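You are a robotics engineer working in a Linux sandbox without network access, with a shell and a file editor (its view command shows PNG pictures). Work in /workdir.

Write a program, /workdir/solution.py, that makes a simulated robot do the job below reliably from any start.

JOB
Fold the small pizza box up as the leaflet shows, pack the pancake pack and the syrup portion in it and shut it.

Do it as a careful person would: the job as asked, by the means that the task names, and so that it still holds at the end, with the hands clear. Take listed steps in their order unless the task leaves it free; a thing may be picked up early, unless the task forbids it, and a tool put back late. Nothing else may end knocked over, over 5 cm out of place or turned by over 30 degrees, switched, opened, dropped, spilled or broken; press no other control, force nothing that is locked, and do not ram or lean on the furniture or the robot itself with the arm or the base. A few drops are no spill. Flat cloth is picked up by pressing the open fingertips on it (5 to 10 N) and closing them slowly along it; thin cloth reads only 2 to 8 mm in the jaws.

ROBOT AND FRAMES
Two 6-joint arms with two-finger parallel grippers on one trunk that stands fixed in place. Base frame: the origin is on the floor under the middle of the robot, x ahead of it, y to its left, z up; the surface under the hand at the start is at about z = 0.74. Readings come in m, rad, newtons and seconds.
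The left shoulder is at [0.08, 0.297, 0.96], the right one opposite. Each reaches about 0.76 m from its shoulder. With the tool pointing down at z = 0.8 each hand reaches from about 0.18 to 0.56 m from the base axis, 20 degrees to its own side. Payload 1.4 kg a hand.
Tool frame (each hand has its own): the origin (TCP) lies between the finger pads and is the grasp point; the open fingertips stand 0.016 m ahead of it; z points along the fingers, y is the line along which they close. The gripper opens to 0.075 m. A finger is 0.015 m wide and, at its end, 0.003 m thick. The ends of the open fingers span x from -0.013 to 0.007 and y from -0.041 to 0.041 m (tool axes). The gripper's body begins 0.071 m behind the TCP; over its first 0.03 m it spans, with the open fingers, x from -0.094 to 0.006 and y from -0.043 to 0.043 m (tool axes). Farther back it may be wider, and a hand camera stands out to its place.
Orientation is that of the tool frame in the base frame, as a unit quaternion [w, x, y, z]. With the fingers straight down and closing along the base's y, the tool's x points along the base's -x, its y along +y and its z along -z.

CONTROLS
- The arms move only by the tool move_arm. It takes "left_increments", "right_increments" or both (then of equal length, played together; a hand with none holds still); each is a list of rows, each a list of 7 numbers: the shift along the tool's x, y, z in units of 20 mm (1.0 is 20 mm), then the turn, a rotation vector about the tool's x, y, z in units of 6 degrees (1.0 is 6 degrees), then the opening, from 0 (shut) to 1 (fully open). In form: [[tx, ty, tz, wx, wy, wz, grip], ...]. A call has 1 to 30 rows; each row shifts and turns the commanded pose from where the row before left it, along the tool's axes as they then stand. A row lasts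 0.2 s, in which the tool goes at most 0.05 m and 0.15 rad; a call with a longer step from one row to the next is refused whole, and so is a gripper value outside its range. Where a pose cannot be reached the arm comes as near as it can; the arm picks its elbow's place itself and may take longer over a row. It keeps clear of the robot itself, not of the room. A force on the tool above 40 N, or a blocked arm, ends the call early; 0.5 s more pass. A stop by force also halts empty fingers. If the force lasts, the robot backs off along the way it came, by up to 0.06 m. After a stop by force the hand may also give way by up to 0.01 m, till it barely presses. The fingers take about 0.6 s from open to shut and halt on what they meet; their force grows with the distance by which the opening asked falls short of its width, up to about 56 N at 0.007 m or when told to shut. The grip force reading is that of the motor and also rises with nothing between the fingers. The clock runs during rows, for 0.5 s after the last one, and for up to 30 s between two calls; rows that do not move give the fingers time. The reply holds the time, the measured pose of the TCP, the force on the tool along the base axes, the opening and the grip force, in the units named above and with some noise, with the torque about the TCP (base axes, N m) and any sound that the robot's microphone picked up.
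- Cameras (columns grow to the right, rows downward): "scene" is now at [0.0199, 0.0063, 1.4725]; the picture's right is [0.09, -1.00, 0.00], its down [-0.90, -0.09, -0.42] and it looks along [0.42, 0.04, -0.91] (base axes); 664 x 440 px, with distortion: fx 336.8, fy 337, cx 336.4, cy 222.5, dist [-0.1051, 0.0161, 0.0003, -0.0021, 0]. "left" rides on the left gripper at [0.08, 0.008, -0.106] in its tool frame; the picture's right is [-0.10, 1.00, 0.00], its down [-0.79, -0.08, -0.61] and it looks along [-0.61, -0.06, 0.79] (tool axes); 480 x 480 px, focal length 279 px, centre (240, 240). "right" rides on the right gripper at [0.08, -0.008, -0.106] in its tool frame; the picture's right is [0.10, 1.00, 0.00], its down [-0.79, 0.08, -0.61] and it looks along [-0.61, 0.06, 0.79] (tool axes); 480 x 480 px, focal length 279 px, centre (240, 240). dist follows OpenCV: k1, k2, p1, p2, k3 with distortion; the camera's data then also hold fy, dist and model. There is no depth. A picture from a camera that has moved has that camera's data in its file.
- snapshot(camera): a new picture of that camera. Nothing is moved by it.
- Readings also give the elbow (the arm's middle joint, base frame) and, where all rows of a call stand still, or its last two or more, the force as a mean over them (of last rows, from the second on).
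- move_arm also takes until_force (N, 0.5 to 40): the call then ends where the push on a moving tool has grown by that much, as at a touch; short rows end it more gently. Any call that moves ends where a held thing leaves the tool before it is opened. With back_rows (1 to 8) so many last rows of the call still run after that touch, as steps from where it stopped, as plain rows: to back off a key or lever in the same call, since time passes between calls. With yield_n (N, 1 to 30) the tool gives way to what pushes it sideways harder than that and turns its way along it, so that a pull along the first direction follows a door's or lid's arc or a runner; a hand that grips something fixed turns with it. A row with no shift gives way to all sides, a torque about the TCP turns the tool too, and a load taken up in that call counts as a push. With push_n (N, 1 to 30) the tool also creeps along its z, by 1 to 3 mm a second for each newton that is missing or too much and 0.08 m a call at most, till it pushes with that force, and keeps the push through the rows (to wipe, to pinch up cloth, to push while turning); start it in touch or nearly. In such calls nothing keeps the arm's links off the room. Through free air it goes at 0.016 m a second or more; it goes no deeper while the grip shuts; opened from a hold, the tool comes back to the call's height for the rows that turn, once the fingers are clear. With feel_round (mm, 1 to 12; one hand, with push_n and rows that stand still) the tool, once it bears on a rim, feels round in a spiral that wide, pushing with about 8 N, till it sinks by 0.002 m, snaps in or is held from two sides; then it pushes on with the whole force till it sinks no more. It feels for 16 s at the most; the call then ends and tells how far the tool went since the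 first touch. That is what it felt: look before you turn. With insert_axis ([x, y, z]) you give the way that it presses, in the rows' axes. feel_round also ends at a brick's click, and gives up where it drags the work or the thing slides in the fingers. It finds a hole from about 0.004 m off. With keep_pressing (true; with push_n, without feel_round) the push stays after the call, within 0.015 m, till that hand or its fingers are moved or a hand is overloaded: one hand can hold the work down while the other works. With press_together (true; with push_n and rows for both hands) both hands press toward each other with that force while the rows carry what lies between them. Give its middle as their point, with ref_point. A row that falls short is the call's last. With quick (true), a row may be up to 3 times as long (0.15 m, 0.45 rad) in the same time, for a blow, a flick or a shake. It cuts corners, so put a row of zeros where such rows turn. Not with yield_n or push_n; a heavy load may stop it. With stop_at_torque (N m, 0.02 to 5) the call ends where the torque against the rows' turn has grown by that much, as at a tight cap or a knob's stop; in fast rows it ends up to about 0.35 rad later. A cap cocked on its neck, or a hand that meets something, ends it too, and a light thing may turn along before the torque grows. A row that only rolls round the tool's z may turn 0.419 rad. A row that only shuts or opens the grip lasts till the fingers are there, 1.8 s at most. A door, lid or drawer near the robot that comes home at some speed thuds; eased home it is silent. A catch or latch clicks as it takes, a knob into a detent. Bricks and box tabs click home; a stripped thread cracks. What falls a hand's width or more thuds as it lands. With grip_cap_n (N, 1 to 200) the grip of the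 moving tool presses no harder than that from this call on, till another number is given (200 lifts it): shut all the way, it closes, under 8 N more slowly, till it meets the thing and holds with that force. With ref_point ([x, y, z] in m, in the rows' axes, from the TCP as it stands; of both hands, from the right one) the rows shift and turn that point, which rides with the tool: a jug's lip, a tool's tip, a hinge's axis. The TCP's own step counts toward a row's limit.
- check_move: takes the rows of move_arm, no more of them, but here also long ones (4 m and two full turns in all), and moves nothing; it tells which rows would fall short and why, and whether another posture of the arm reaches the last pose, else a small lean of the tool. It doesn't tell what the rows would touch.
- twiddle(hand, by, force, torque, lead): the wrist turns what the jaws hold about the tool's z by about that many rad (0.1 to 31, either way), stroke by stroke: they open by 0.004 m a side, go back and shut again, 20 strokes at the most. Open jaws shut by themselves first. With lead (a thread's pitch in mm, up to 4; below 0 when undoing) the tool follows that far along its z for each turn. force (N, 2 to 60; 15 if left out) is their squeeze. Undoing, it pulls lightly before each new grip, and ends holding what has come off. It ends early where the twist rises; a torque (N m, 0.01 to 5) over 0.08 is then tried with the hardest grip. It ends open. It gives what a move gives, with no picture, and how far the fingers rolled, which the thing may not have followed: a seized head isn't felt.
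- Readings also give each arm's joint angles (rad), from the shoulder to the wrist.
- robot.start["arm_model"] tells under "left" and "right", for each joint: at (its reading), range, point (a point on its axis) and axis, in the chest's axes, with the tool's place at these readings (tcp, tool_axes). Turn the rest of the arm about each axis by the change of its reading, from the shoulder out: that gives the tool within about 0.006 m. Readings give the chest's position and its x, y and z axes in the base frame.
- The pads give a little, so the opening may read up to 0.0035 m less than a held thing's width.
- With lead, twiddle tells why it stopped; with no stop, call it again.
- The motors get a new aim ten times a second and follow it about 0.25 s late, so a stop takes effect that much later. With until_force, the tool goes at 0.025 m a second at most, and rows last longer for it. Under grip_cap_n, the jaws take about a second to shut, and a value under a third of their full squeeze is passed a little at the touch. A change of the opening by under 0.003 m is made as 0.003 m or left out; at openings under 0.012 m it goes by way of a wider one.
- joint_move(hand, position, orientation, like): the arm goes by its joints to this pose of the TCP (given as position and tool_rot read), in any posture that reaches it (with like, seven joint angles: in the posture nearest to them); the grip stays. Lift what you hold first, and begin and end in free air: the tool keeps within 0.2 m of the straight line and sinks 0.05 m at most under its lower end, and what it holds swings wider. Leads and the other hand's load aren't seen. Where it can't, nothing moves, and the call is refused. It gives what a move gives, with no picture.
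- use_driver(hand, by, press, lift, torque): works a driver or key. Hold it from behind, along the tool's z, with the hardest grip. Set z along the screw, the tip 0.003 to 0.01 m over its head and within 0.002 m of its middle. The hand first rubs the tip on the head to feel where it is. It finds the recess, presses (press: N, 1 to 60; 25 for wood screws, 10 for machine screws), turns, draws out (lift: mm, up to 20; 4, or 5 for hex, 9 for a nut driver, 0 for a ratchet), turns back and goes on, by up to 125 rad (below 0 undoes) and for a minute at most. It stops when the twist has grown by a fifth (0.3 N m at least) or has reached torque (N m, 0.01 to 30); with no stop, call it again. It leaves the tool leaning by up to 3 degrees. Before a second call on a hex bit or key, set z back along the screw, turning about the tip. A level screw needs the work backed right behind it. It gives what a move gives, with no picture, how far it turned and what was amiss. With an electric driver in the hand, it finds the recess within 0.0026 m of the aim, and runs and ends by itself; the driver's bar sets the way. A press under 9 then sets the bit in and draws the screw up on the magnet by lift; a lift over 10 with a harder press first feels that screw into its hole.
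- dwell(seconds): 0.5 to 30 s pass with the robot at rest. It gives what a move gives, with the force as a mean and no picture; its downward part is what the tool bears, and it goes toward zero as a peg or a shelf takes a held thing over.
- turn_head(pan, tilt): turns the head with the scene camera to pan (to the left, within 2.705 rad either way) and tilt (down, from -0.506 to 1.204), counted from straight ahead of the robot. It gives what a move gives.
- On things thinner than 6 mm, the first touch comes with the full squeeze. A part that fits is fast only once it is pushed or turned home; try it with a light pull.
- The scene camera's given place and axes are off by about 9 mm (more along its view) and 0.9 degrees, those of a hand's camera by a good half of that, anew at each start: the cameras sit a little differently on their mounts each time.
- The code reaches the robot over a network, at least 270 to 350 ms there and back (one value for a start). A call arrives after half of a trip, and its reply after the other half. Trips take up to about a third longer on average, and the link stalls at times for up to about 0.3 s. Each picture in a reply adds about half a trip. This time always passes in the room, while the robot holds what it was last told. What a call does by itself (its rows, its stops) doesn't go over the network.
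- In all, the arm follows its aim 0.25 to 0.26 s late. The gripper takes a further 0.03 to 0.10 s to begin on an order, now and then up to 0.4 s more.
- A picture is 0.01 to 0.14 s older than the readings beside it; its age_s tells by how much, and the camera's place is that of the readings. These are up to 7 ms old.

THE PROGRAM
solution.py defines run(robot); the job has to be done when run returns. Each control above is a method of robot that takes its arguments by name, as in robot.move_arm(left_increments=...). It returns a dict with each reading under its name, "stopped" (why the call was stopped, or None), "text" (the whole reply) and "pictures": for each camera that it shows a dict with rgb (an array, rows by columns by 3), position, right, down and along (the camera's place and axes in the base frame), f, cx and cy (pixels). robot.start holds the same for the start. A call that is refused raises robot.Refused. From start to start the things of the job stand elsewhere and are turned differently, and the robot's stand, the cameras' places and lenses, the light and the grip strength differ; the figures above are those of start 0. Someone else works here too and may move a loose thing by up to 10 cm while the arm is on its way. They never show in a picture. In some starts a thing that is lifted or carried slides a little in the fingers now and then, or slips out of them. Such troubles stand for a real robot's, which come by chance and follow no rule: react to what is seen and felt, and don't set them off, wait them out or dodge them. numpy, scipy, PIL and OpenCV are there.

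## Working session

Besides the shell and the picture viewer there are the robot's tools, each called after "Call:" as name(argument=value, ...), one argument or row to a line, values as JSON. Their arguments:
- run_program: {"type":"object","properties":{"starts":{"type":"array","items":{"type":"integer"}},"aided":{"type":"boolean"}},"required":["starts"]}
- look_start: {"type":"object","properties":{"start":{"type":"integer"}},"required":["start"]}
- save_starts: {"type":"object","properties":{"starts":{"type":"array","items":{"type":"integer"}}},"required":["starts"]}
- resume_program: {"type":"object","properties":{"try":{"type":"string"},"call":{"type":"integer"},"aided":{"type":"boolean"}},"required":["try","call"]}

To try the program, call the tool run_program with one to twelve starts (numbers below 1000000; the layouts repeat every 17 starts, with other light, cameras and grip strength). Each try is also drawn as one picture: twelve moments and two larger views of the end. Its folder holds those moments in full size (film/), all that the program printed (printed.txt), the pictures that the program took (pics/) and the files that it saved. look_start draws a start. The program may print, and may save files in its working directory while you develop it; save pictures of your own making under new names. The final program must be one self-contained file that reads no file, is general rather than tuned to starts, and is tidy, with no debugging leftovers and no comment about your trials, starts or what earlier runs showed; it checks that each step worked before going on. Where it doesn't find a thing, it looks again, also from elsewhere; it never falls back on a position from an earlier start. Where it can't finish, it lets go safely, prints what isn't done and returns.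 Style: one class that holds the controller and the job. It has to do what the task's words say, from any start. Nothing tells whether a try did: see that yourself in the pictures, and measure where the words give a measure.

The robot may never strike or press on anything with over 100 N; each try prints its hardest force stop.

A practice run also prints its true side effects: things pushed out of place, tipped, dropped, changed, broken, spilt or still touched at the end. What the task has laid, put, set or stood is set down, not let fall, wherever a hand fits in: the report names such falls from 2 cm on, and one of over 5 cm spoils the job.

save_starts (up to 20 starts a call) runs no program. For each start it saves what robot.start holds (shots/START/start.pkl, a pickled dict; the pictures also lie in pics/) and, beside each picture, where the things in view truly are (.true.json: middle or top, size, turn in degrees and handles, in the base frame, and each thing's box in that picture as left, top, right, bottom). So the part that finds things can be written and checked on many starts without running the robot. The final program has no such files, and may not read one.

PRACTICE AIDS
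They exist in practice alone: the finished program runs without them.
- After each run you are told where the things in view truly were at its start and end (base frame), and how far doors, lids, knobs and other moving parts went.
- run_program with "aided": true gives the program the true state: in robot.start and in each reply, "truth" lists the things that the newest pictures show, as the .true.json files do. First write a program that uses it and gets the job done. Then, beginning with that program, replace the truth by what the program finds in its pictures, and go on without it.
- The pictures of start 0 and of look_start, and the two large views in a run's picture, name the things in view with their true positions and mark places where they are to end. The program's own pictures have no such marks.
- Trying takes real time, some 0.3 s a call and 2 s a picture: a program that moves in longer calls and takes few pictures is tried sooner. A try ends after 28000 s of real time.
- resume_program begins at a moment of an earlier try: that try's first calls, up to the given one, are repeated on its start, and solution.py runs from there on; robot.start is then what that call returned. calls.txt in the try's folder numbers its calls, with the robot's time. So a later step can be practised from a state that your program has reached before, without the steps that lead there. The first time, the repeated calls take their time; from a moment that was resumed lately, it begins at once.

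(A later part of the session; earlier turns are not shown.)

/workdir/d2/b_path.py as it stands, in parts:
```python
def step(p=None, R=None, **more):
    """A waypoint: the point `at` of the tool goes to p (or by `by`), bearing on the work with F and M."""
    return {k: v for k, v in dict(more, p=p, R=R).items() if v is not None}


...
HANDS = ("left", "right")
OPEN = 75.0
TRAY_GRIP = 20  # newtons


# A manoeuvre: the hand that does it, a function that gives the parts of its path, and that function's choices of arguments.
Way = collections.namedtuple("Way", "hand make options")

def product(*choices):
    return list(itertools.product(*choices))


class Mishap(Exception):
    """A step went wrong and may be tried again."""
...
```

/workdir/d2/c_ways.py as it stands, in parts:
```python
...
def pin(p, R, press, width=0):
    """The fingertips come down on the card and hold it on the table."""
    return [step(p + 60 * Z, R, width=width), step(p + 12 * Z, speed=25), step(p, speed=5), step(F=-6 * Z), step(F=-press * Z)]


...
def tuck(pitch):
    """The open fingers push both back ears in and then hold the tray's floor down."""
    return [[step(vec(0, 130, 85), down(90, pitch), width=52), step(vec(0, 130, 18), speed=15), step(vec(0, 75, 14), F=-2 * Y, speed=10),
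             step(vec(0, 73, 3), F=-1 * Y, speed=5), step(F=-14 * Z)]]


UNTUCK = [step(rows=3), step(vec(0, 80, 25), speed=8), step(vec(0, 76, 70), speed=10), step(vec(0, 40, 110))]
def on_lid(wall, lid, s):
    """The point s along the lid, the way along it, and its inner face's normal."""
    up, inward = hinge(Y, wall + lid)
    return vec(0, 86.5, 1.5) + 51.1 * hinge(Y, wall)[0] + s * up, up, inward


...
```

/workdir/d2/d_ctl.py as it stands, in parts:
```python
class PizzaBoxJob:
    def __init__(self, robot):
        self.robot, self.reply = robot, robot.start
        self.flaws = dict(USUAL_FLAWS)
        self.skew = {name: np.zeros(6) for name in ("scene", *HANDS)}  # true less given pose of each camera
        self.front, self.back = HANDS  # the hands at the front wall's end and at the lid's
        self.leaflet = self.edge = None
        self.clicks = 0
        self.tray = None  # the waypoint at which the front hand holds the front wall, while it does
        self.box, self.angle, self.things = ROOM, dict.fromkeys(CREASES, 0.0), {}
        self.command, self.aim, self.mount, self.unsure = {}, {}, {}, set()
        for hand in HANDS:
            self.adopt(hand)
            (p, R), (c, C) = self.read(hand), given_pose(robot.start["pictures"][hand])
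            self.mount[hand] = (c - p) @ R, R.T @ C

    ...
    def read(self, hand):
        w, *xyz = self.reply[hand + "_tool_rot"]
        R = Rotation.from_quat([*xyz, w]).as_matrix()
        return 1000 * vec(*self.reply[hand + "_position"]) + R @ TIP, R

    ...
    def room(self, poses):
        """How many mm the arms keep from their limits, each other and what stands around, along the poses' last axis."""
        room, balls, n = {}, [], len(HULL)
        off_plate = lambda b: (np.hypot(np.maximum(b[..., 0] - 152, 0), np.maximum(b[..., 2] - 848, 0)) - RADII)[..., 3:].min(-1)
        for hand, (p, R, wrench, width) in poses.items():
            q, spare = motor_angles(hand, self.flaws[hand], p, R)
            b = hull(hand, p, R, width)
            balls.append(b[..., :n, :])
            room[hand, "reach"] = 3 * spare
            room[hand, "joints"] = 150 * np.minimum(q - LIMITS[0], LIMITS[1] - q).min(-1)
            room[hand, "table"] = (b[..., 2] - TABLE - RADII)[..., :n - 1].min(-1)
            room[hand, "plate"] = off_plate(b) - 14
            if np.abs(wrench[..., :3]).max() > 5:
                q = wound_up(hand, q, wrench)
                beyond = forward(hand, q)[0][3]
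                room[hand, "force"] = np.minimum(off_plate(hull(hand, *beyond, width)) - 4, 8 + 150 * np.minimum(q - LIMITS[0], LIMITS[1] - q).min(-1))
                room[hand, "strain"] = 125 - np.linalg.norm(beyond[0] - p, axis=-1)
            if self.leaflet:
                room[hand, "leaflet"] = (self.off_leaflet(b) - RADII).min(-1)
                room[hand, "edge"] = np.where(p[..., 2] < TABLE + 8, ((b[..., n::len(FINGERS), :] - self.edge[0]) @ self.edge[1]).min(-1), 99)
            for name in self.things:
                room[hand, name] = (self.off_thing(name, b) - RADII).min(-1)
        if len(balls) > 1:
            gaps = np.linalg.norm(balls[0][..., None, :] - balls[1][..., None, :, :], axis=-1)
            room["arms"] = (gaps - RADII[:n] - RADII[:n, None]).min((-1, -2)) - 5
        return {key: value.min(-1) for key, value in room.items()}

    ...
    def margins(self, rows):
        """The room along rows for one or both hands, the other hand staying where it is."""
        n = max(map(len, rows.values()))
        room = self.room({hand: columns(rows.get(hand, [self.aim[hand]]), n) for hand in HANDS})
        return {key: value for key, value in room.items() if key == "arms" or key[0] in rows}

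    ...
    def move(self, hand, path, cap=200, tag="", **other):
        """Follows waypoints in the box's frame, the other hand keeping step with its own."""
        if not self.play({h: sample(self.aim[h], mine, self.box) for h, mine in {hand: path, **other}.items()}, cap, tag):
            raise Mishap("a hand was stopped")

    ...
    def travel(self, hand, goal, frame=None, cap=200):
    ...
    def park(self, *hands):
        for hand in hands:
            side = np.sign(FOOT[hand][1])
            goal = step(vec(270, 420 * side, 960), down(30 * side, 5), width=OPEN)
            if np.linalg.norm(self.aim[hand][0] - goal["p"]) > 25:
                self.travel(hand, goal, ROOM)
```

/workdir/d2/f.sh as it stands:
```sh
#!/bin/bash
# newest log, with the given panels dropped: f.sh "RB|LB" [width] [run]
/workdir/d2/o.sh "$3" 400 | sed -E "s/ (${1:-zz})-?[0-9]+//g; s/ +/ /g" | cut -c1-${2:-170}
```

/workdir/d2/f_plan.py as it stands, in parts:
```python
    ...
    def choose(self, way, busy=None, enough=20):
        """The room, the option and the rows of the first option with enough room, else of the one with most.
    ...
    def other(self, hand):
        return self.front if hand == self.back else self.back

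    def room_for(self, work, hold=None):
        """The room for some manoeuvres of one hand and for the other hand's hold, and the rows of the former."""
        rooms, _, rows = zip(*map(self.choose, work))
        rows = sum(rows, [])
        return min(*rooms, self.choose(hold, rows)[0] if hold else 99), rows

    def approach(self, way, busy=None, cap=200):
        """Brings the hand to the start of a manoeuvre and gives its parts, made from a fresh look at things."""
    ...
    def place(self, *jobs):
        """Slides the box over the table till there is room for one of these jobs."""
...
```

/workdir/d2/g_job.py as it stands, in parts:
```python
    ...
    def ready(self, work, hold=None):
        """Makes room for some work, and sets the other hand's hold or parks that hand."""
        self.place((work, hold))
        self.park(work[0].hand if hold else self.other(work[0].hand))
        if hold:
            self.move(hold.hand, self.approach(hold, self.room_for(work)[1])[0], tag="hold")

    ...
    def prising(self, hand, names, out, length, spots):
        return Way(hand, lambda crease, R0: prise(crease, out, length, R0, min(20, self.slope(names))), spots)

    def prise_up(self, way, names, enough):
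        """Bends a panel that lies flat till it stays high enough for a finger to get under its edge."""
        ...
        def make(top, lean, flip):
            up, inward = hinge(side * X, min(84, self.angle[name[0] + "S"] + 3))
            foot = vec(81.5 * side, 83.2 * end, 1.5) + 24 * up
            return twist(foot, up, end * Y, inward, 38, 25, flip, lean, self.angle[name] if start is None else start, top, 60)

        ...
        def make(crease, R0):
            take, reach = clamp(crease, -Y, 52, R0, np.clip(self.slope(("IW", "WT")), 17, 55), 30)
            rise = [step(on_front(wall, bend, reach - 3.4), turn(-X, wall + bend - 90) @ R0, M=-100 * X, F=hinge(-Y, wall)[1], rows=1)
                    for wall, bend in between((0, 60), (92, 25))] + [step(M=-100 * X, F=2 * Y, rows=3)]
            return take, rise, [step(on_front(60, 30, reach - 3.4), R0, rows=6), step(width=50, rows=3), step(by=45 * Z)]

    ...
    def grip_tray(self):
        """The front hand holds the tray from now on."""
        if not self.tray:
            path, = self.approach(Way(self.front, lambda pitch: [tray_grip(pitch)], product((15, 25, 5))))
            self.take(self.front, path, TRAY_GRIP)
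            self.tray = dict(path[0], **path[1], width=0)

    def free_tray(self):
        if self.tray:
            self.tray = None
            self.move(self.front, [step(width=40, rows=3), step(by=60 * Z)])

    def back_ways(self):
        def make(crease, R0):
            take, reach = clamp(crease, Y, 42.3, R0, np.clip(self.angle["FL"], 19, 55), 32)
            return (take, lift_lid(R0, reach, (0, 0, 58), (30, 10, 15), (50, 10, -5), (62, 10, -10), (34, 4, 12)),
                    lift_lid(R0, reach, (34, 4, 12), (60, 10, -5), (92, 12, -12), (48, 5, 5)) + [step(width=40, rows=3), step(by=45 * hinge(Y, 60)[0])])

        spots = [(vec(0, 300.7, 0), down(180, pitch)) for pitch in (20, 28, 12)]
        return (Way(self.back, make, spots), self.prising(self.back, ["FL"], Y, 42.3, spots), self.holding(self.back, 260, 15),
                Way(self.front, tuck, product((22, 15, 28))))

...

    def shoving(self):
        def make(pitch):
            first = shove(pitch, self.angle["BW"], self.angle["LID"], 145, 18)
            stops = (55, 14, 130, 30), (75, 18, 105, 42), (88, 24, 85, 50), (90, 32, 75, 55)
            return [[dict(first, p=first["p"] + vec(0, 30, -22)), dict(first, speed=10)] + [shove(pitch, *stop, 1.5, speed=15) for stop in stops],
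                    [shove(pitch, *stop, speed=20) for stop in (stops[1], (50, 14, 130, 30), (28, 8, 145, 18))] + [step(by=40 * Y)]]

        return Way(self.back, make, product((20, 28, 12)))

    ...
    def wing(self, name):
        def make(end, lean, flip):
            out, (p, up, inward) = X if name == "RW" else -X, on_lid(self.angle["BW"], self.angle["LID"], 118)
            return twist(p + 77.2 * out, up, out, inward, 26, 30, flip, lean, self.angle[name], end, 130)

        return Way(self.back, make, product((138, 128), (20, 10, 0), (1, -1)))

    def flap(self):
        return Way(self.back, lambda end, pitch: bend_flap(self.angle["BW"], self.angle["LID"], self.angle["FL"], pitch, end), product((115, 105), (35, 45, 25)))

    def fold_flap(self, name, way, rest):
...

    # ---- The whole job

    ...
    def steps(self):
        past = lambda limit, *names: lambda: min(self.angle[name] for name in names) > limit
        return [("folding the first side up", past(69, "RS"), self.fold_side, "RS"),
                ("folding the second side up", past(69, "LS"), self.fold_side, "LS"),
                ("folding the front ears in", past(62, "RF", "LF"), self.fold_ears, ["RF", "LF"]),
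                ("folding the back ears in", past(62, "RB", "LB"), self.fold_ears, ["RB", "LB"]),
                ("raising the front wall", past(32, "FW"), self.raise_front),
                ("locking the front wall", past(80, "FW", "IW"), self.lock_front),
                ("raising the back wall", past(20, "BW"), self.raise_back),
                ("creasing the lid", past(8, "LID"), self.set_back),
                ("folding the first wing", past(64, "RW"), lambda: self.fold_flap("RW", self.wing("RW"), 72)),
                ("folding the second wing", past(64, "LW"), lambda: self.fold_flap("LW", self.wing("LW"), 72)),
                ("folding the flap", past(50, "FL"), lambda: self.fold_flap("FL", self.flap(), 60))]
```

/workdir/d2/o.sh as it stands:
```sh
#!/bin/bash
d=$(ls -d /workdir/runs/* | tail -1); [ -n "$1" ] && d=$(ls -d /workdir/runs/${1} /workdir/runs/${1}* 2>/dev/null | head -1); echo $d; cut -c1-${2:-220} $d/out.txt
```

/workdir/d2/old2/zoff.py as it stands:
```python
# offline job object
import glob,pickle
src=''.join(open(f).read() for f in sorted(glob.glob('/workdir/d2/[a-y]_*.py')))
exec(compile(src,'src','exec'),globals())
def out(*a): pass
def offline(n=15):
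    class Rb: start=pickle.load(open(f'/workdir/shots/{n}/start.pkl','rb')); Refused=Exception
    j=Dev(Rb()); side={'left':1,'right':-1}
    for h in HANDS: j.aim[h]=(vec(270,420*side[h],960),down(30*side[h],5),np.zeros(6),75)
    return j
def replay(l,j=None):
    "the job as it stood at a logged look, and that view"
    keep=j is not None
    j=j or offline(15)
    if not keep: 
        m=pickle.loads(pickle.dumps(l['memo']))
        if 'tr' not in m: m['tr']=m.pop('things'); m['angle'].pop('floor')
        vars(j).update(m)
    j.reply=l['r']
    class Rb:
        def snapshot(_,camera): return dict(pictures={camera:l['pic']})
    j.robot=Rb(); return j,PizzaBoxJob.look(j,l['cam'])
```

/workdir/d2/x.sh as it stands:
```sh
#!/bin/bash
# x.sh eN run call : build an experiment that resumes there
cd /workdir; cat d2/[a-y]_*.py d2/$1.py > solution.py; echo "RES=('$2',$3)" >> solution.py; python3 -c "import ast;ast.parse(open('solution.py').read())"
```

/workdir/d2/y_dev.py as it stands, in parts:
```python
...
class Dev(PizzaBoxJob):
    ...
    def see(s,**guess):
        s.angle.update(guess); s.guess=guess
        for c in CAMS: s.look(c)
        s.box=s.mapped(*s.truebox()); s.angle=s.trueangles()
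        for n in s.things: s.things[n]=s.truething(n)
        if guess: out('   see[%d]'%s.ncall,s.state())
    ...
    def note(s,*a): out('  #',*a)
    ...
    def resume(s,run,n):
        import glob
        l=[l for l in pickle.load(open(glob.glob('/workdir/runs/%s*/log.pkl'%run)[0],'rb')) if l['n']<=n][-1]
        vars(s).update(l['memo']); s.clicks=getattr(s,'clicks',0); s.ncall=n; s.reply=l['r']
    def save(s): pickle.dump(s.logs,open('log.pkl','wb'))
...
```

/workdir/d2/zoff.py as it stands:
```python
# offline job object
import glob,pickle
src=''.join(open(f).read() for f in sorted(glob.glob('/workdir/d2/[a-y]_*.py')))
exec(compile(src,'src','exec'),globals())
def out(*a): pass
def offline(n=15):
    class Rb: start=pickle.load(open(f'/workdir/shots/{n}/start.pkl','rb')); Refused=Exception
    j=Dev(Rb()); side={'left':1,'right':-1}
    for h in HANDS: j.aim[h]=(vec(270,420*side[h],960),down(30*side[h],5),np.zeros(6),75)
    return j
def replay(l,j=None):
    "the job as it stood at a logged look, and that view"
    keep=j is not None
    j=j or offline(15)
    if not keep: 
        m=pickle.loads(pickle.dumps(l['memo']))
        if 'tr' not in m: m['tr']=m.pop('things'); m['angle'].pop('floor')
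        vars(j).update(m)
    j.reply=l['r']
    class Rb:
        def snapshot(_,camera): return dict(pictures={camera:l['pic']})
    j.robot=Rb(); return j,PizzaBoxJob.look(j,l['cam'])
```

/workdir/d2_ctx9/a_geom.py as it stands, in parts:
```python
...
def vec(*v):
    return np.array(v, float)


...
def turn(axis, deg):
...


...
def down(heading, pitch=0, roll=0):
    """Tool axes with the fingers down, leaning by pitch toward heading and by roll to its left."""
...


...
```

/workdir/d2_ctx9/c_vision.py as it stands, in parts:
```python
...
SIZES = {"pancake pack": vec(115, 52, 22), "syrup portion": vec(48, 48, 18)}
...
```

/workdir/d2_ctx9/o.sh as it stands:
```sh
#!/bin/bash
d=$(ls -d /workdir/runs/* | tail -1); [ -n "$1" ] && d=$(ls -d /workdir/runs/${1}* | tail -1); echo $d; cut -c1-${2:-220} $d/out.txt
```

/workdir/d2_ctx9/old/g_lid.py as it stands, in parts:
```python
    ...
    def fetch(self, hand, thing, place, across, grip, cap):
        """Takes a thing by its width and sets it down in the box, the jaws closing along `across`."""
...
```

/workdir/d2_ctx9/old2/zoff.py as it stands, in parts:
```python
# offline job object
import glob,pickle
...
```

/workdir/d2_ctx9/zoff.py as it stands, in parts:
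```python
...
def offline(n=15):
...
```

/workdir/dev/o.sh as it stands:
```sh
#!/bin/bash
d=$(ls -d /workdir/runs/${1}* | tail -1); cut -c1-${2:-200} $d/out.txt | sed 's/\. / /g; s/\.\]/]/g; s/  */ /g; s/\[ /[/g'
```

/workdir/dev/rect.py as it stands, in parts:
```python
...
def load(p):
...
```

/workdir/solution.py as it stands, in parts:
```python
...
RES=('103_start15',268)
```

```bash
cd /workdir; cat tmp/t2.py | head -30; cat > tmp/t3.py <<'E'
exec(open('/workdir/d2/zoff.py').read())
L=pickle.load(open(glob.glob('/workdir/runs/105*/log.pkl')[0],'rb'))
l=[l for l in L if l['n']<=299][-1]
j=offline(15); vars(j).update(l['memo']); j.reply=l['r']
way,lift,hold,ears=j.back_ways()
for o in way.options:
    rows=j.rows(way.hand,sum(way.make(*o),[]))
    print({k:int(v) for k,v in j.margins({way.hand:rows}).items() if v<20})
    for part in way.make(*o):
        print('   ',{k:int(v) for k,v in j.margins({way.hand:j.rows(way.hand,part)}).items() if v<20})
E
python3 tmp/t3.py; ls runs/105*/ runs/105*/film
```

```text
exec(open('/workdir/d2/zoff.py').read())
L=pickle.load(open('/workdir/runs/099_start15/log.pkl','rb')); j=offline(15); l=[l for l in L if l['n']<=260][-1]; vars(j).update(l['memo']); j.reply=l['r']
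seat=j.roll_ways()[2]
for o in seat.options+[(-62,225,10,30),(-62,215,10,30),(-62,205,10,30),(-62,235,10,35),(-62,225,15,35)]:
    rows=j.rows('right',seat.make(*o)[0]); m=j.margins({'right':rows}); m2=j.margins({'right':rows[-1:]})
    print(o,{k if k=='arms' else k[1]:int(v) for k,v in m.items() if v<25},int(m2['arms']))
rows=j.rows('right',seat.make(-55,220,8,30)[0])
a=hull('left',*j.aim['left'][:2],0)[:len(HULL)]
    b=hull('right',*r[:2],0)[:len(HULL)]; g=np.linalg.norm(a[:,None]-b,axis=-1)-RADII[:len(HULL)]-RADII[:len(HULL),None]
    i,k=np.unravel_index(g.argmin(),g.shape); print(HULL[i],HULL[k],g.min())
{'arms': -21}
    {}
    {}
    {'arms': -21}
{'arms': -22}
    {}
    {}
    {'arms': -22}
{('right', 'joints'): -24, 'arms': -20}
    {}
    {('right', 'joints'): 0}
    {('right', 'joints'): -24, 'arms': -20}
runs/105_start15/:
calls.txt
film
film.png
log.pkl
out.txt
pics
printed.txt
solution.py

runs/105_start15/film:
00_536s.png
01_564s.png
02_629s.png
03_636s.png
04_649s.png
05_658s.png
06_680s.png
07_688s.png
08_697s.png
09_710s.png
10_723s.png
11_750s.png
```

```bash
cd /workdir; ls d2/old* d2_ctx9 | tr '\n' ' '; grep -l "backstop" -r d2 d2_ctx9 runs/07*/solution.py; sed -n '/^def experiment/,$p' runs/077*/solution.py; d2/f.sh "RF|LF|RS|LS|FW|IW" 200 077
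```

```text
d2/old: a_geom.py b_path.py c_card.py d_ctl.py e1.py e10.py e11.py e12.py e13.py e14.py e15.py e16.py e17.py e18.py e19.py e2.py e20.py e21.py e3.py e4.py e5.py e6.py e7.py e8.py e9.py f_fold.py g_lid.py y_dev.py  d2/old2: a_geom.py b_path.py blk.py c_card.py c_vision.py d_ctl.py e1.py e2.py e_see.py f_fold.py g_lid.py m.py ovl.py prise_v2.py y_dev.py zoff.py  d2_ctx9: a_geom.py b.sh b_path.py blk.py c_card.py c_vision.py c_ways.py d_ctl.py e1.py e2.py e_see.py f_plan.py g_job.py lg.py m.py o.sh old old2 ovl.py q.sh y_dev.py zoff.py d2/c_ways.py
d2/old2/g_lid.py
d2/old/g_lid.py
d2/old/e21.py
d2_ctx9/c_ways.py
d2_ctx9/old2/g_lid.py
d2_ctx9/old/g_lid.py
d2_ctx9/old/e21.py
runs/075_start15/solution.py
runs/076_start15/solution.py
runs/077_start15/solution.py
runs/078_start11/solution.py
runs/078_start15/solution.py
runs/078_start2/solution.py
runs/079_start0/solution.py
runs/079_start1/solution.py
runs/079_start10/solution.py
runs/079_start13/solution.py
runs/079_start16/solution.py
runs/079_start3/solution.py
runs/079_start4/solution.py
runs/079_start5/solution.py
runs/079_start6/solution.py
runs/079_start7/solution.py
runs/079_start8/solution.py
runs/079_start9/solution.py
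def experiment(j):
    j.back('075',17)
    F=lambda l,f,n=2:n*hinge(Y,90+l)[1]+f*Y
    j.move(tag='L85',left=[j.lip(85,15,rows=3,F=F(85,0,3))]); j.snap('scene')
    j.move(tag='roll',left=[j.lip(86,15,15,roll=12,rows=4,F=F(86,0,4))]); j.snap('scene')
    j.move(tag='roll',left=[j.lip(90,15,15,roll=-3,rows=4,F=F(90,0,6)),step(F=-12*Z,rows=3)]); j.snap('scene','left')
    j.move(tag='off',left=[step(F=-4*Z),step(rows=2),step(by=50*Z,speed=10)],right=[j.backstop(36,20,rows=4),step(by=vec(0,20,60))]); j.see()
    j.park('right'); j.park('left'); j.see(); out(j.state())
    j.reply=j.robot.dwell(seconds=20); j.see(); j.show({},'dwell',0)
    j.travel(left=step(vec(20,-100,110),down(150,10),width=75)); j.snap('left')
    j.travel(left=step(vec(60,0,110),down(180,20),width=75)); j.snap('left'); j.park('left')
/workdir/runs/077_start15
L85[2] l[3 -49 55] e[3 0 1] F[2 0 -1] w60/4 | box[424 96] y156 WT88 BW90 LID83 RW88 FL119 
roll[4] l[3 -55 55] e[3 3 -3] F[2 -1 -2] w75/0 | box[427 104] y156 WT88 BW88 LID88 RW88 FL99 
roll[6] l[2 -53 53] e[2 6 -4] F[1 0 0] w75/0 r[4 0 1] | box[425 104] y156 WT88 BW88 LID94 RW88 FL86 [('stopped in row 7 (left ha', 'the force on the tool passed its limit at 40 N (the readings are fro
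UNFINISHED halted
```

```bash
cd /workdir; for r in 072 073 074 075 076; do echo "--- $r"; sed -n '/^def experiment/,$p' runs/$r*/solution.py | grep -c . ; done; sed -n '/^def experiment/,$p' runs/075*/solution.py; d2/f.sh "RF|LF|RS|LS|FW|IW" 200 075
```

```text
--- 072
4
--- 073
12
--- 074
15
--- 075
16
--- 076
11
def experiment(j):
    j.back('074',28); l0=j.angle['LID']
    j.perform({'right':[j.backstop(36,25),j.backstop(36,2,speed=8)]},tag='stop'); j.see()
    first=j.lip(l0,15,30)
    j.perform({'left':[dict(first,p=first['p']+35*Z),dict(first,speed=10)]},tag='lip'); j.see(); j.snap('left','right')
    F=lambda l,f:2*hinge(Y,90+l)[1]+f*Y
    j.move(tag='in',left=[j.lip(l0+3,15,rows=6,F=F(l0,2)),j.lip(l0+5,15,rows=3,F=F(l0,5))],right=[j.backstop(36,rows=6,F=-2*Y),j.backstop(36,rows=3,F=-5*Y)]); j.snap('scene','left')
    for l in (70,77,83):
        j.move(tag='L%d'%l,left=[j.lip(l,15,rows=3,F=F(l,5))]); j.snap('scene')
    j.snap('left')
    j.move(tag='off',left=[j.lip(83,15,20,rows=4),step(by=50*Z)],right=[j.backstop(36,20,rows=4),step(by=vec(0,20,60))]); j.see()
    j.park('right')
    j.perform({'left':j.pin('left',vec(0,-55,56),j.upright('left',vec(0,-55,56)),8)},tag='home'); j.see()
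    j.move(tag='home',left=[step(F=-14*Z)]); j.see()
    j.unpin('left'); j.park('left'); j.see(); out(j.state())
    j.reply=j.robot.dwell(seconds=20); j.see(); j.show({},'dwell',0)
/workdir/runs/075_start15
stop[3] r[1 95 30] e[1 0 2] F[-1 -1 -1] w75/0 | box[417 83] y155 RB90 LB90 WT88 BW90 LID55 RW87 LW87 FL59 
lip[6] l[0 -48 136] e[0 1 4] F[0 0 0] w75/0 | box[417 83] y155 RB90 LB90 WT88 BW90 LID55 RW87 LW87 FL59 
in[10] l[0 -30 114] e[0 5 3] F[-2 3 -1] w60/2 r[0 86 33] e[0 -7 5] F[-1 -4 0] w75/0 | box[419 87] y155 RB90 LB90 WT88 BW90 LID58 RW87 LW87 FL112 
L70[13] l[0 -35 93] e[0 9 4] F[1 2 -2] w60/1 | box[420 87] y155 RB90 LB90 WT88 BW90 LID65 RW87 LW87 FL118 
L77[15] l[1 -38 77] e[1 9 4] F[-1 1 -2] w60/2 | box[420 87] y155 RB90 LB90 WT88 BW90 LID72 RW87 LW87 FL120 
L83[17] l[1 -39 63] e[1 9 4] F[0 2 -2] w60/2 | box[420 87] y155 RB90 LB90 WT88 BW90 LID78 RW88 LW87 FL120 
off[20] l[1 -58 107] e[1 3 0] F[0 0 1] w75/0 r[2 131 86] e[2 -2 -2] F[0 1 1] w75/0 | box[423 95] y155 RB90 LB90 WT88 BW85 LID69 RW87 LW87 FL82 
home[24] l[-3 -57 61] e[-3 -2 5] F[-1 0 -9] | box[423 94] y155 RB90 LB90 WT88 BW90 LID88 RW88 LW87 FL21 
home[26] l[-1 -56 57] e[-2 0 1] F[1 0 -13] | box[423 94] y155 RB90 LB90 WT88 BW90 LID89 RW88 LW87 FL2 
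box[423 94] y155 RB90 LB90 WT88 BW88 LID87 RW88 LW87 FL24
dwell[32] | box[423 94] y155 RB90 LB90 WT88 BW88 LID87 RW88 LW87 FL24 
```

```bash
cd /workdir; for r in 073 074; do sed -n '/^def experiment/,$p' runs/$r*/solution.py; d2/f.sh "RF|LF|RS|LS|FW|IW|WT" 170 $r; done; grep -n "def cradle" -A12 runs/074*/solution.py
```

```text
def experiment(j):
    j.back('070',28); L=50
    j.move(tag='ridge',right=[j.ridge(34,L,16,35,speed=8),j.ridge(34,L,16,speed=8,F=-1*Z)])
    j.unpin('left')
    j.perform({'left':[j.nudge(34,30,20,45),j.nudge(34,30,20,20,speed=10)]},tag='near'); j.snap('scene')
    j.move(tag='close',right=[j.ridge(34,L,-2,rows=5,F=vec(3,0,-1))],left=[j.nudge(34,30,20,0,rows=5,F=-3*X)]); j.snap('scene')
    for l in (42,50,60):
        j.move(tag='L%d'%l,right=[j.ridge(l,L,-2,rows=3,F=vec(3,0,-1))],left=[j.nudge(l,30,20,0,rows=3,F=-3*X)]); j.snap('scene')
    j.move(tag='off',left=[j.nudge(60,30,20,30,rows=4)],right=[j.ridge(60,L,20,rows=4,F=-1*Z)]); j.snap('scene')
    j.move(tag='off',right=[j.ridge(40,L,20,speed=5)]); j.snap('scene')
    j.move(tag='off',right=[j.ridge(25,L,20,speed=5),step(by=vec(0,40,20))]); j.see()
    j.reply=j.robot.dwell(seconds=10); j.see(); j.show({},'dwell',0)
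/workdir/runs/073_start15
ridge[2] r[-64 -7 162] e[1 5 -7] F[-2 -2 -1] w70/0 | box[413 60] y156 LB90 BW90 LID36 RW72 LW73 FL59 
near[5] l[106 6 126] e[3 0 1] F[-1 0 1] | box[412 61] y164 RB90 LB90 BW90 LID35 RW74 LW73 FL58 
close[7] r[-74 -12 164] e[-17 0 -4] F[6 -1 -1] w56/2 r[0 4 -2] l[92 3 124] e[9 -4 -1] F[-7 1 0] | box[425 57] y165 RB90 LB90 BW90 LID36 RW75 LW79 FL60 
L42[9] r[-75 -24 158] e[-19 4 5] F[7 -2 -1] w56/1 r[-1 4 -2] l[90 -8 113] e[7 -5 0] F[-5 1 -1] | box[428 58] y165 RB90 LB90 BW90 LID40 RW78 LW78 FL63 
L50[11] r[-68 -46 157] e[-12 -5 20] F[3 0 -3] w56/0 r[-3 3 0] l[80 -14 105] e[-3 -3 5] F[-4 0 -2] | box[452 75] y177 RB90 LB90 BW90 LID40 RW78 LW78 FL77 
L60[13] r[-66 -67 153] e[-9 -14 40] F[3 -2 -6] w56/0 r[-6 2 0] l[71 -17 93] e[-12 0 10] F[-4 0 -2] r[0 3 0] | box[472 96] y-168 RB90 LB90 BW90 LID41 RW78 LW77 FL94 
off[15] l[112 -17 84] e[-1 0 1] F[1 -1 0] r[-78 -66 148] e[-10 -13 34] F[0 -3 -4] w73/0 r[-5 2 0] | box[471 101] y-165 RB90 LB90 BW90 LID41 RW77 LW77 FL70 
off[17] r[-68 -24 152] e[0 0 -5] F[-2 -1 0] w73/0 | box[469 102] y-166 RB89 LB89 BW88 LID31 RW72 LW73 FL60 
off[19] r[-68 46 203] e[0 -1 0] F[2 2 -1] w73/0 | box[468 102] y-167 RB88 LB88 BW66 LID26 RW72 LW73 FL60 
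dwell[22] | box[468 102] y-167 RB88 LB88 BW66 LID26 RW72 LW73 FL60 
def experiment(j):
    j.back('070',28); F=lambda l,x=0:1.*hinge(Y,90+l)[1]+x*X
    far=lambda l,x=0,**k:j.cradle(-1,90,l,128,5-(l-34),29,-1,F=F(l,x),**k)
    near=lambda l,x=0,**k:j.cradle(1,90,l,128,50-(l-34),45,1,F=F(l,-x),**k)
    j.move(tag='cradle',right=[far(34,rolled=.4,gap=30,speed=8)]); j.see()
    j.unpin('left'); j.see(); out(j.state())
    first=near(34,gap=30,rolled=.7)
    j.perform({'left':[dict(first,p=first['p']-30*hinge(Y,124)[1],F=0*X),dict(first,speed=10)]},tag='near'); j.see(); j.snap('left','right')
    j.move(tag='close',right=[far(34,2,rows=5),far(34,4,rows=3)],left=[near(34,2,rows=5),near(34,4,rows=3)]); j.snap('scene','left','right')
    for l in (42,50,60):
        j.move(tag='L%d'%l,right=[far(l,4,rows=3)],left=[near(l,4,rows=3)]); j.snap('scene')
    j.move(tag='off',left=[near(60,gap=30,rows=4)],right=[far(60,gap=30,rows=4)]); j.snap('scene')
    j.move(tag='off',left=[step(by=vec(20,20,50))]); j.see()
    j.move(tag='off',right=[far(45,gap=30,rolled=.5,speed=5)]); j.see()
    j.move(tag='off',right=[far(30,gap=30,rolled=.5,speed=5)]); j.see()
/workdir/runs/074_start15
cradle[2] r[-50 9 163] e[1 -3 6] F[2 2 -1] w75/0 | box[413 60] y156 LB90 BW90 LID32 RW72 LW73 FL59 
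box[413 60] y156 LB90 BW90 LID32 RW72 LW73 FL59
near[7] l[73 1 152] e[0 -1 2] F[1 -1 -2] w75/0 | box[415 64] y154 RB90 LB90 BW90 LID32 RW72 LW73 FL59 
close[11] r[-45 1 158] e[-1 -3 7] F[0 -4 0] w68/1 l[58 -2 149] e[1 -6 -3] F[-3 -1 0] w47/1 | box[417 76] y154 RB90 LB90 BW90 LID36 RW105 LW80 FL59 
L42[15] r[-46 -12 150] e[-2 -4 10] F[1 -3 -3] w68/0 l[55 -13 141] e[-3 -4 1] F[-1 -1 -1] w47/0 | box[418 77] y155 RB90 LB90 BW90 LID40 RW110 LW81 FL59 
L50[17] r[-47 -25 140] e[-3 -6 15] F[2 -1 -2] w68/0 l[48 -19 135] e[-10 1 10] F[-3 -1 -1] w47/1 | box[421 82] y156 RB90 LB90 BW90 LID40 RW119 LW81 FL59 
L60[19] r[-37 -38 114] e[8 -7 8] F[2 2 -1] w68/1 l[48 -32 115] e[-10 -1 9] F[-3 -1 -1] w47/1 | box[420 83] y156 RB90 LB90 BW90 LID52 RW121 LW104 FL59 
off[21] l[67 -36 99] e[-1 0 2] F[1 0 -1] w75/0 r[-46 -33 103] e[1 -2 -1] F[-2 -1 0] w75/0 | box[417 83] y155 RB90 LB90 BW90 LID55 RW87 LW87 FL59 
off[23] l[89 -15 147] e[1 1 0] F[0 0 1] w75/0 | box[417 83] y155 RB90 LB90 BW90 LID55 RW87 LW87 FL59 
off[25] r[-50 -8 133] e[0 0 -6] F[-2 -2 0] w75/0 | box[417 83] y155 RB90 LB90 BW90 LID55 RW87 LW87 FL59 
off[27] r[-50 13 158] e[1 -5 -3] F[1 2 -1] w75/0 | box[417 83] y155 RB90 LB90 BW90 LID55 RW87 LW87 FL59 
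633:    def cradle(self, side, wall, lid, s, lean, roll, flip, rolled=1, gap=0, **more):
634-        """One finger bears on the back of the lid at s while the other one pushes a wing in."""
635-        p, up, inward = self.on_lid(wall, lid, s)
636-        width, tilt = 33 / np.sin(np.radians(roll)), turn(up, -side * roll * rolled)
637-        p = p - 4 * inward + side * X * (74 - width * np.cos(np.radians(roll)))
638-        across = tilt @ X * side
639-        fingers = tilt @ inward * np.cos(np.radians(lean)) - up * np.sin(np.radians(lean))
640-        width = min(OPEN, width + gap)
641-        return step(p, np.c_[np.cross(flip * across, fingers), flip * across, fingers], width=width, at=-flip * Y * width / 2, **more)
642-
643-    def lip(self, lid, flap, pitch, lean=30, gap=0, **more):
644-        """Shut fingertips on the outer face of the flap."""
645-        along, behind = hinge(Y, 90 + lid + flap)
```

```bash
cd /workdir; python3 - <<'E'
import re
def sub(f,a,b,c=1):
    s=open(f).read(); assert a in s,(f,a); open(f,'w').write(s.replace(a,b,c))
sub('d2/b_path.py','''# A manoeuvre: the hand that does it, a function that gives the parts of its path, and that function's choices of arguments.
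Way = collections.namedtuple("Way", "hand make options")''','''# A manoeuvre: the hand that does it, a function that gives the parts of its path, that function's choices of arguments,
# and how many of the parts are done while the other hand holds the box (None for all).
Way = collections.namedtuple("Way", "hand make options held", defaults=[None])''')
sub('d2/f_plan.py','''        rooms, _, rows = zip(*map(self.choose, work))
        rows = sum(rows, [])
''','''        rooms, options, _ = zip(*map(self.choose, work))
        rows = sum((self.rows(way.hand, sum(way.make(*option)[:way.held], [])) for way, option in zip(work, options) if way.held != 0), [])
''')
sub('d2/c_ways.py','down(90, pitch), width=52), step(vec(0, 130, 18)','down(90, pitch), width=68), step(vec(0, 130, 18)')
sub('d2/d_ctl.py','''            for name in self.things:
                room[hand, name]''','''            for name in self.things.keys() - {self.wanted}:
                room[hand, name]''')
sub('d2/d_ctl.py','''        self.clicks = 0
''','''        self.clicks = 0
        self.wanted = None  # the thing that is being fetched
''')
sub('d2/y_dev.py',"s.clicks=getattr(s,'clicks',0);","s.clicks=getattr(s,'clicks',0); s.wanted=getattr(s,'wanted',None);")
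s=open('d2/c_ways.py').read()
s=s[:s.index('def cradle(')]+'''def fetch(p, heading, goal, facing, pitch, grip):
    """Takes a thing at p by its width and sets it down at the goal."""
    take = [step(p + 70 * Z, down(heading, pitch), width=OPEN), step(p + 25 * Z, speed=20), step(p, speed=8), step(width=0, rows=10)]
    put = [step(goal + 85 * Z, down(facing, pitch), width=0, rows=1), step(goal + 15 * Z, speed=15), step(goal, F=-2 * Z, speed=5), step(F=-3 * Z, rows=2)]
    return take, [step(p + 25 * Z, speed=10), step(p + 85 * Z, speed=25)], put, [step(width=grip + 10, rows=4), step(by=25 * Z, speed=10), step(by=70 * Z)]


def cradle(side, wall, lid, s, lean, roll, rolled=1, gap=0, push=1, squeeze=0, **more):
    """One finger bears on the back of the lid at s while the other one pushes a wing in."""
    p, up, inward = on_lid(wall, lid, s)
    width, tilt = 33 / np.sin(np.radians(roll)), turn(up, -side * roll * rolled)
    p = p - 4 * inward + side * X * (72 - width * np.cos(np.radians(roll)))
    fingers = tilt @ inward * np.cos(np.radians(lean)) - up * np.sin(np.radians(lean))
    width = min(OPEN, width + gap)
    return step(p, np.c_[np.cross(tilt @ X, fingers), tilt @ X, fingers], width=width, at=-side * Y * width / 2,
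                F=push * inward - squeeze * side * X, **more)


def steer_wing(side, lean, roll):
    """Keeps a wing pushed in while the lid comes down between the sides, and lets go of it."""
    at = lambda lid, **more: cradle(side, 90, lid, 128, lean + 34 - lid, roll, **more)
    return ([at(34, squeeze=2, rows=5), at(34, squeeze=5, rows=3)], [at(lid, squeeze=5, rows=3) for lid in (42, 50, 60)],
            [at(60, gap=30, push=0, rows=4), step(by=vec(20 * side, 20, 50))])


def far_cradle(wall, lid, lean):
    """Raises the lid from behind, with a finger ready beside the far wing."""
    first = cradle(-1, wall, lid, 148, 70, 24, 0.5, 30, 0)
    rise = [dict(first, p=first["p"] + vec(0, 30, -22)), dict(first, speed=10)]
    rise += [cradle(-1, *stop, 24, 0.5, 30, speed=15) for stop in ((55, 14, 146, 55), (75, 18, 146, 40), (90, 22, 148, 22))]
    return rise + [cradle(-1, 90, 34, 128, lean, 29, 0.4, 30, speed=8)], *steer_wing(-1, lean, 29)


def near_cradle(lean):
    first = cradle(1, 90, 34, 128, lean, 45, 0.7, 30, 0)
    return [dict(first, p=first["p"] - 30 * on_lid(90, 34, 0)[2]), dict(first, speed=10)], *steer_wing(1, lean, 45)


def lip(lid, pitch, gap=0, roll=27, push=0, squeeze=0, **more):
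    """One finger bears on the top of the lid while the other one pushes the flap in."""
    p, up, inward = on_lid(90, lid, 163.1)
    width = 60 + min(gap, 15)
    return step(p - 3 * inward + (gap - width + 5) * up, turn(X, roll + lid - 90) @ down(180, pitch), width=width, at=-Y * width / 2,
                F=push * inward + squeeze * Y, **more)


def shut(lid, pitch):
    """Steers the flap behind the front wall, then rolls that finger out while the other one takes the lid home."""
    first = lip(lid, pitch, 30)
    steer = [lip(lid + 3, pitch, push=2, squeeze=2, rows=6), lip(lid + 5, pitch, push=2, squeeze=5, rows=3)]
    steer += [lip(a, pitch, push=2, squeeze=5, rows=3) for a in np.linspace(lid + 5, 83, 4)[1:]]
    home = [lip(85, pitch, push=3, rows=3), lip(86, pitch, 15, 12, 3, rows=4), lip(88, pitch, 15, 0, 2, rows=4)]
    return [dict(first, p=first["p"] + 35 * Z), dict(first, speed=10)], steer, home, [step(rows=2), step(by=50 * Z, speed=10)]


def backstop(pitch):
    """The open fingertips stand behind the back wall and take the push on the flap."""
    at = lambda gap, **more: step(vec(0, 93 + gap, 28), down(-90, pitch), width=OPEN, **more)
    return ([at(25), at(2, speed=8)], [at(0, F=-2 * Y, rows=6), at(0, F=-5 * Y, rows=3)], [at(0, rows=3)],
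            [at(20, rows=4), step(by=vec(0, 20, 60))])
'''
open('d2/c_ways.py','w').write(s)
s=open('d2/g_job.py').read()
a=s.index('        return (Way(self.back, make, spots), self.prising(self.back, ["FL"]'); b=s.index('    def shoving')
s=s[:a]+'''        return Way(self.back, make, spots, 2), self.prising(self.back, ["FL"], Y, 42.3, spots), Way(self.front, tuck, product((22, 15, 28)))

    def raise_back(self):
        self.free_tray()
        way, lift, ears = self.back_ways()
        if self.angle["FL"] < 18:
            self.ready([lift, way])
            self.prise_up(lift, ["FL"], 18)
        self.place(([way], ears))
        self.park(self.front)
        take, first, second = self.approach(way)
        self.take(way.hand, take)
        self.angle.update(FL=58)
        self.move(ears.hand, self.approach(ears, self.rows(way.hand, first))[0], tag="tuck")
        self.move(way.hand, first, tag="first")
        self.angle.update(BW=34, LID=4, FL=12, RB=80, LB=80)
        self.move(ears.hand, UNTUCK)
        self.grip_tray()
        self.move(way.hand, second[:-2], tag="second")
        self.move(way.hand, second[-2:])
        self.see(BW=36, LID=5, FL=10)

'''+s[b:]
a=s.index('    # ---- The whole job')
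s=s[:a]+'''    def fetching(self, name, hand):
        size, (goal, facings) = SIZES[name], BERTHS[name]

        def make(pitch, swing, facing):
            origin, axes = self.things[name]
            along = axes[:, 0] @ self.box[1]
            return fetch((origin - self.box[0]) @ self.box[1] + 6 * Z, np.degrees(np.arctan2(along[1], along[0])) + swing, goal + 9 * Z, facing, pitch, size[1])

        return Way(hand, make, product((0, 10, -10, 20, -20), range(0, 360, 180 if size[0] > size[1] else 45), facings))

    def putting(self, name):
        way = self.fetching(name, "left" if self.things[name][0][1] > 0 else "right")
        return Way(way.hand, lambda *option: way.make(*option)[2:], [option for option in way.options if option[1] == 0], 0)

    def pack(self, name):
        self.place(([self.putting(other) for other in self.things], None))
        self.free_tray()
        self.wanted = name
        way = max((self.fetching(name, hand) for hand in HANDS), key=lambda way: self.choose(way)[0] + 5 * (way.hand == self.putting(name).hand))
        self.park(self.other(way.hand))
        take, lift, put, leave = self.approach(way)
        self.move(way.hand, take, SOFT_GRIP, "take")
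        self.carry(name, way.hand, lift)
        self.travel(way.hand, put[0], cap=SOFT_GRIP)
        self.carry(name, way.hand, put)
        self.move(way.hand, leave, SOFT_GRIP, "leave")
        del self.things[name]
        self.see(FW=90)

    def carry(self, name, hand, path):
        if abs(self.width(hand) - SIZES[name][1]) > 12:
            raise Mishap(f"the {name} is not in the jaws")
        self.move(hand, path, SOFT_GRIP, "carry")

    def closing_ways(self):
        return (Way(self.back, lambda lean: far_cradle(self.angle["BW"], self.angle["LID"], lean), product((5, 15, -5)), 1),
                Way(self.front, near_cradle, product((50, 40, 60)), 0),
                Way(self.front, lambda pitch: shut(max(50, self.angle["LID"]), pitch), product((15, 25, 5)), 0),
                Way(self.back, backstop, product((36, 30)), 0))

    def together(self, back, front, tag):
        self.move(self.back, back, tag=tag, **{self.front: front})

    def lower_lid(self):
        far, near, *_ = work = self.closing_ways()
        hold = Way(self.front, lambda pitch: [pin(vec(0, -84, 56), turn(X, 35) @ down(180, pitch), 14)], product((10, 20, 0)))
        self.place((list(work), hold))
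        self.free_tray()
        self.park(self.back)
        self.move(hold.hand, self.approach(hold, self.room_for([far])[1])[0], tag="hold")
        rise, *mine = self.approach(far)
        self.move(self.back, rise, tag="rise")
        self.angle.update(BW=90, LID=33, RB=90, LB=90)
        self.move(self.front, [step(F=-6 * Z), step(rows=2), step(by=vec(0, -25, 25), speed=10)])
        reach, *others = self.approach(near)
        self.move(self.front, reach, tag="near")
        for back, front in zip(mine, others):
            self.together(back, front, "wings")
        self.see(LID=55, RW=87, LW=87)

    def shut_lid(self):
        *_, way, stop = self.closing_ways()
        reach, *mine = self.approach(stop)
        self.move(self.back, reach, tag="stop")
        reach, *others = self.approach(way)
        self.move(self.front, reach, tag="lip")
        for back, front in zip(mine, others):
            self.together(back, front, "shut")
        self.see(LID=88, FL=88)

'''+s[a:]
s=s.replace('''lambda: self.fold_flap("FL", self.flap(), 60))]''','''lambda: self.fold_flap("FL", self.flap(), 60)),
                *[("packing the " + name, lambda name=name: name not in self.things, self.pack, name) for name in SIZES],
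                ("steering the wings in", past(45, "LID"), self.lower_lid),
                ("shutting the lid", past(84, "LID"), self.shut_lid)]''')
open('d2/g_job.py','w').write(s)
sub('d2/b_path.py','TRAY_GRIP = 20  # newtons','TRAY_GRIP, SOFT_GRIP = 20, 5  # newtons')
s=open('d2/c_vision.py').read()
s+='''# Their places in the box, and the headings of the hand that sets them there.
BERTHS = {"pancake pack": (vec(-28, 6, 0), (90, -90)), "syrup portion": (vec(38, 6, 0), (180, 0))}
'''
open('d2/c_vision.py','w').write(s)
E
cat > d2/e3.py <<'E'
CAMS=('scene',)
def experiment(j):
    j.resume(*RES)
    for s in j.steps()[6:]:
        if not s[1](): j.note("==",s[0],j.ncall); s[2](*s[3:])
E
d2/x.sh e3 105 281
```

```text
(no output)
```

Call:
resume_program(
  try="105_start15",
  call=281,
  aided=true,
)

```text
start 15: the program ran to its end; ended at 1012 s after 106 calls; force stops 0; side effects: none; picture: runs/106_start15/film.png
truly, at the start (base frame, m): small pizza box middle [0.366, 0.077, 0.741], turned -177.0 degrees; pancake pack middle [0.451, 0.386, 0.751], turned 76.0 degrees; small pizza box inside top [0.366, 0.075, 0.743], turned -177.0 degrees; syrup portion middle [0.339, -0.407, 0.749], turned 131.0 degrees; small pizza box lid flap middle [0.384, -0.244, 0.741], turned to 0.0 degrees (shut 90.0, open 0.0); small pizza box right lid wing middle [0.282, -0.151, 0.741], turned to 0.0 degrees (shut 90.0, open 0.0); small pizza box inner wall middle [0.356, 0.246, 0.741], turned to -0.0 degrees (shut 90.0, open 0.0); small pizza box wall top middle [0.358, 0.218, 0.741], turned to -0.0 degrees (shut 90.0, open 0.0); small pizza box lid middle [0.378, -0.142, 0.741], turned to 0.0 degrees (shut 90.0, open 0.0); small pizza box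 right front ear middle [0.252, 0.183, 0.741], turned to -0.0 degrees (shut 90.0, open 0.0); small pizza box front wall middle [0.359, 0.189, 0.741], turned to -0.0 degrees (shut 90.0, open 0.0); small pizza box left lid wing middle [0.475, -0.14, 0.741], turned to 0.0 degrees (shut 90.0, open 0.0)
truly, at the end (base frame, m): small pizza box middle [0.356, 0.117, 0.741], turned 159.0 degrees; pancake pack middle [0.376, 0.104, 0.754], turned -110.0 degrees; small pizza box inside top [0.355, 0.115, 0.743], turned 159.0 degrees; small pizza box wall top middle [0.386, 0.195, 0.793], turned to 80.7 degrees (shut 90.0, open 0.0); small pizza box front wall middle [0.387, 0.198, 0.767], turned to 89.5 degrees (shut 90.0, open 0.0); small pizza box inner wall middle [0.385, 0.191, 0.768], turned to 98.4 degrees (shut 90.0, open 0.0); small pizza box right side middle [0.279, 0.146, 0.767], turned to 88.9 degrees (shut 90.0, open 0.0); small pizza box left side middle [0.432, 0.087, 0.767], turned to 88.9 degrees (shut 90.0, open 0.0)
truly, parts that move: small pizza box lid flap turns from 90 (shut) to 0 (open) degrees: 0 at the start, -23.2 to 118.4 on the way, 92 at the end; small pizza box right lid wing turns from 90 (shut) to 0 (open) degrees: 0 at the start, 0 to 102.3 on the way, 87.5 at the end; small pizza box inner wall turns from 90 (shut) to 0 (open) degrees: -0 at the start, -0 to 99.6 on the way, 98.4 at the end; small pizza box wall top turns from 90 (shut) to 0 (open) degrees: -0 at the start, -0 to 83.8 on the way, 80.7 at the end; small pizza box lid turns from 90 (shut) to 0 (open) degrees: 0 at the start, -0.1 to 84.2 on the way, 83.6 at the end; small pizza box right front ear turns from 90 (shut) to 0 (open) degrees: -0 at the start, -0 to -0 on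 the way, -0 at the end; small pizza box front wall turns from 90 (shut) to 0 (open) degrees: -0 at the start, -0 to 90.3 on the way, 89.5 at the end; small pizza box left lid wing turns from 90 (shut) to 0 (open) degrees: 0 at the start, 0 to 115.5 on the way, 87.5 at the end
```

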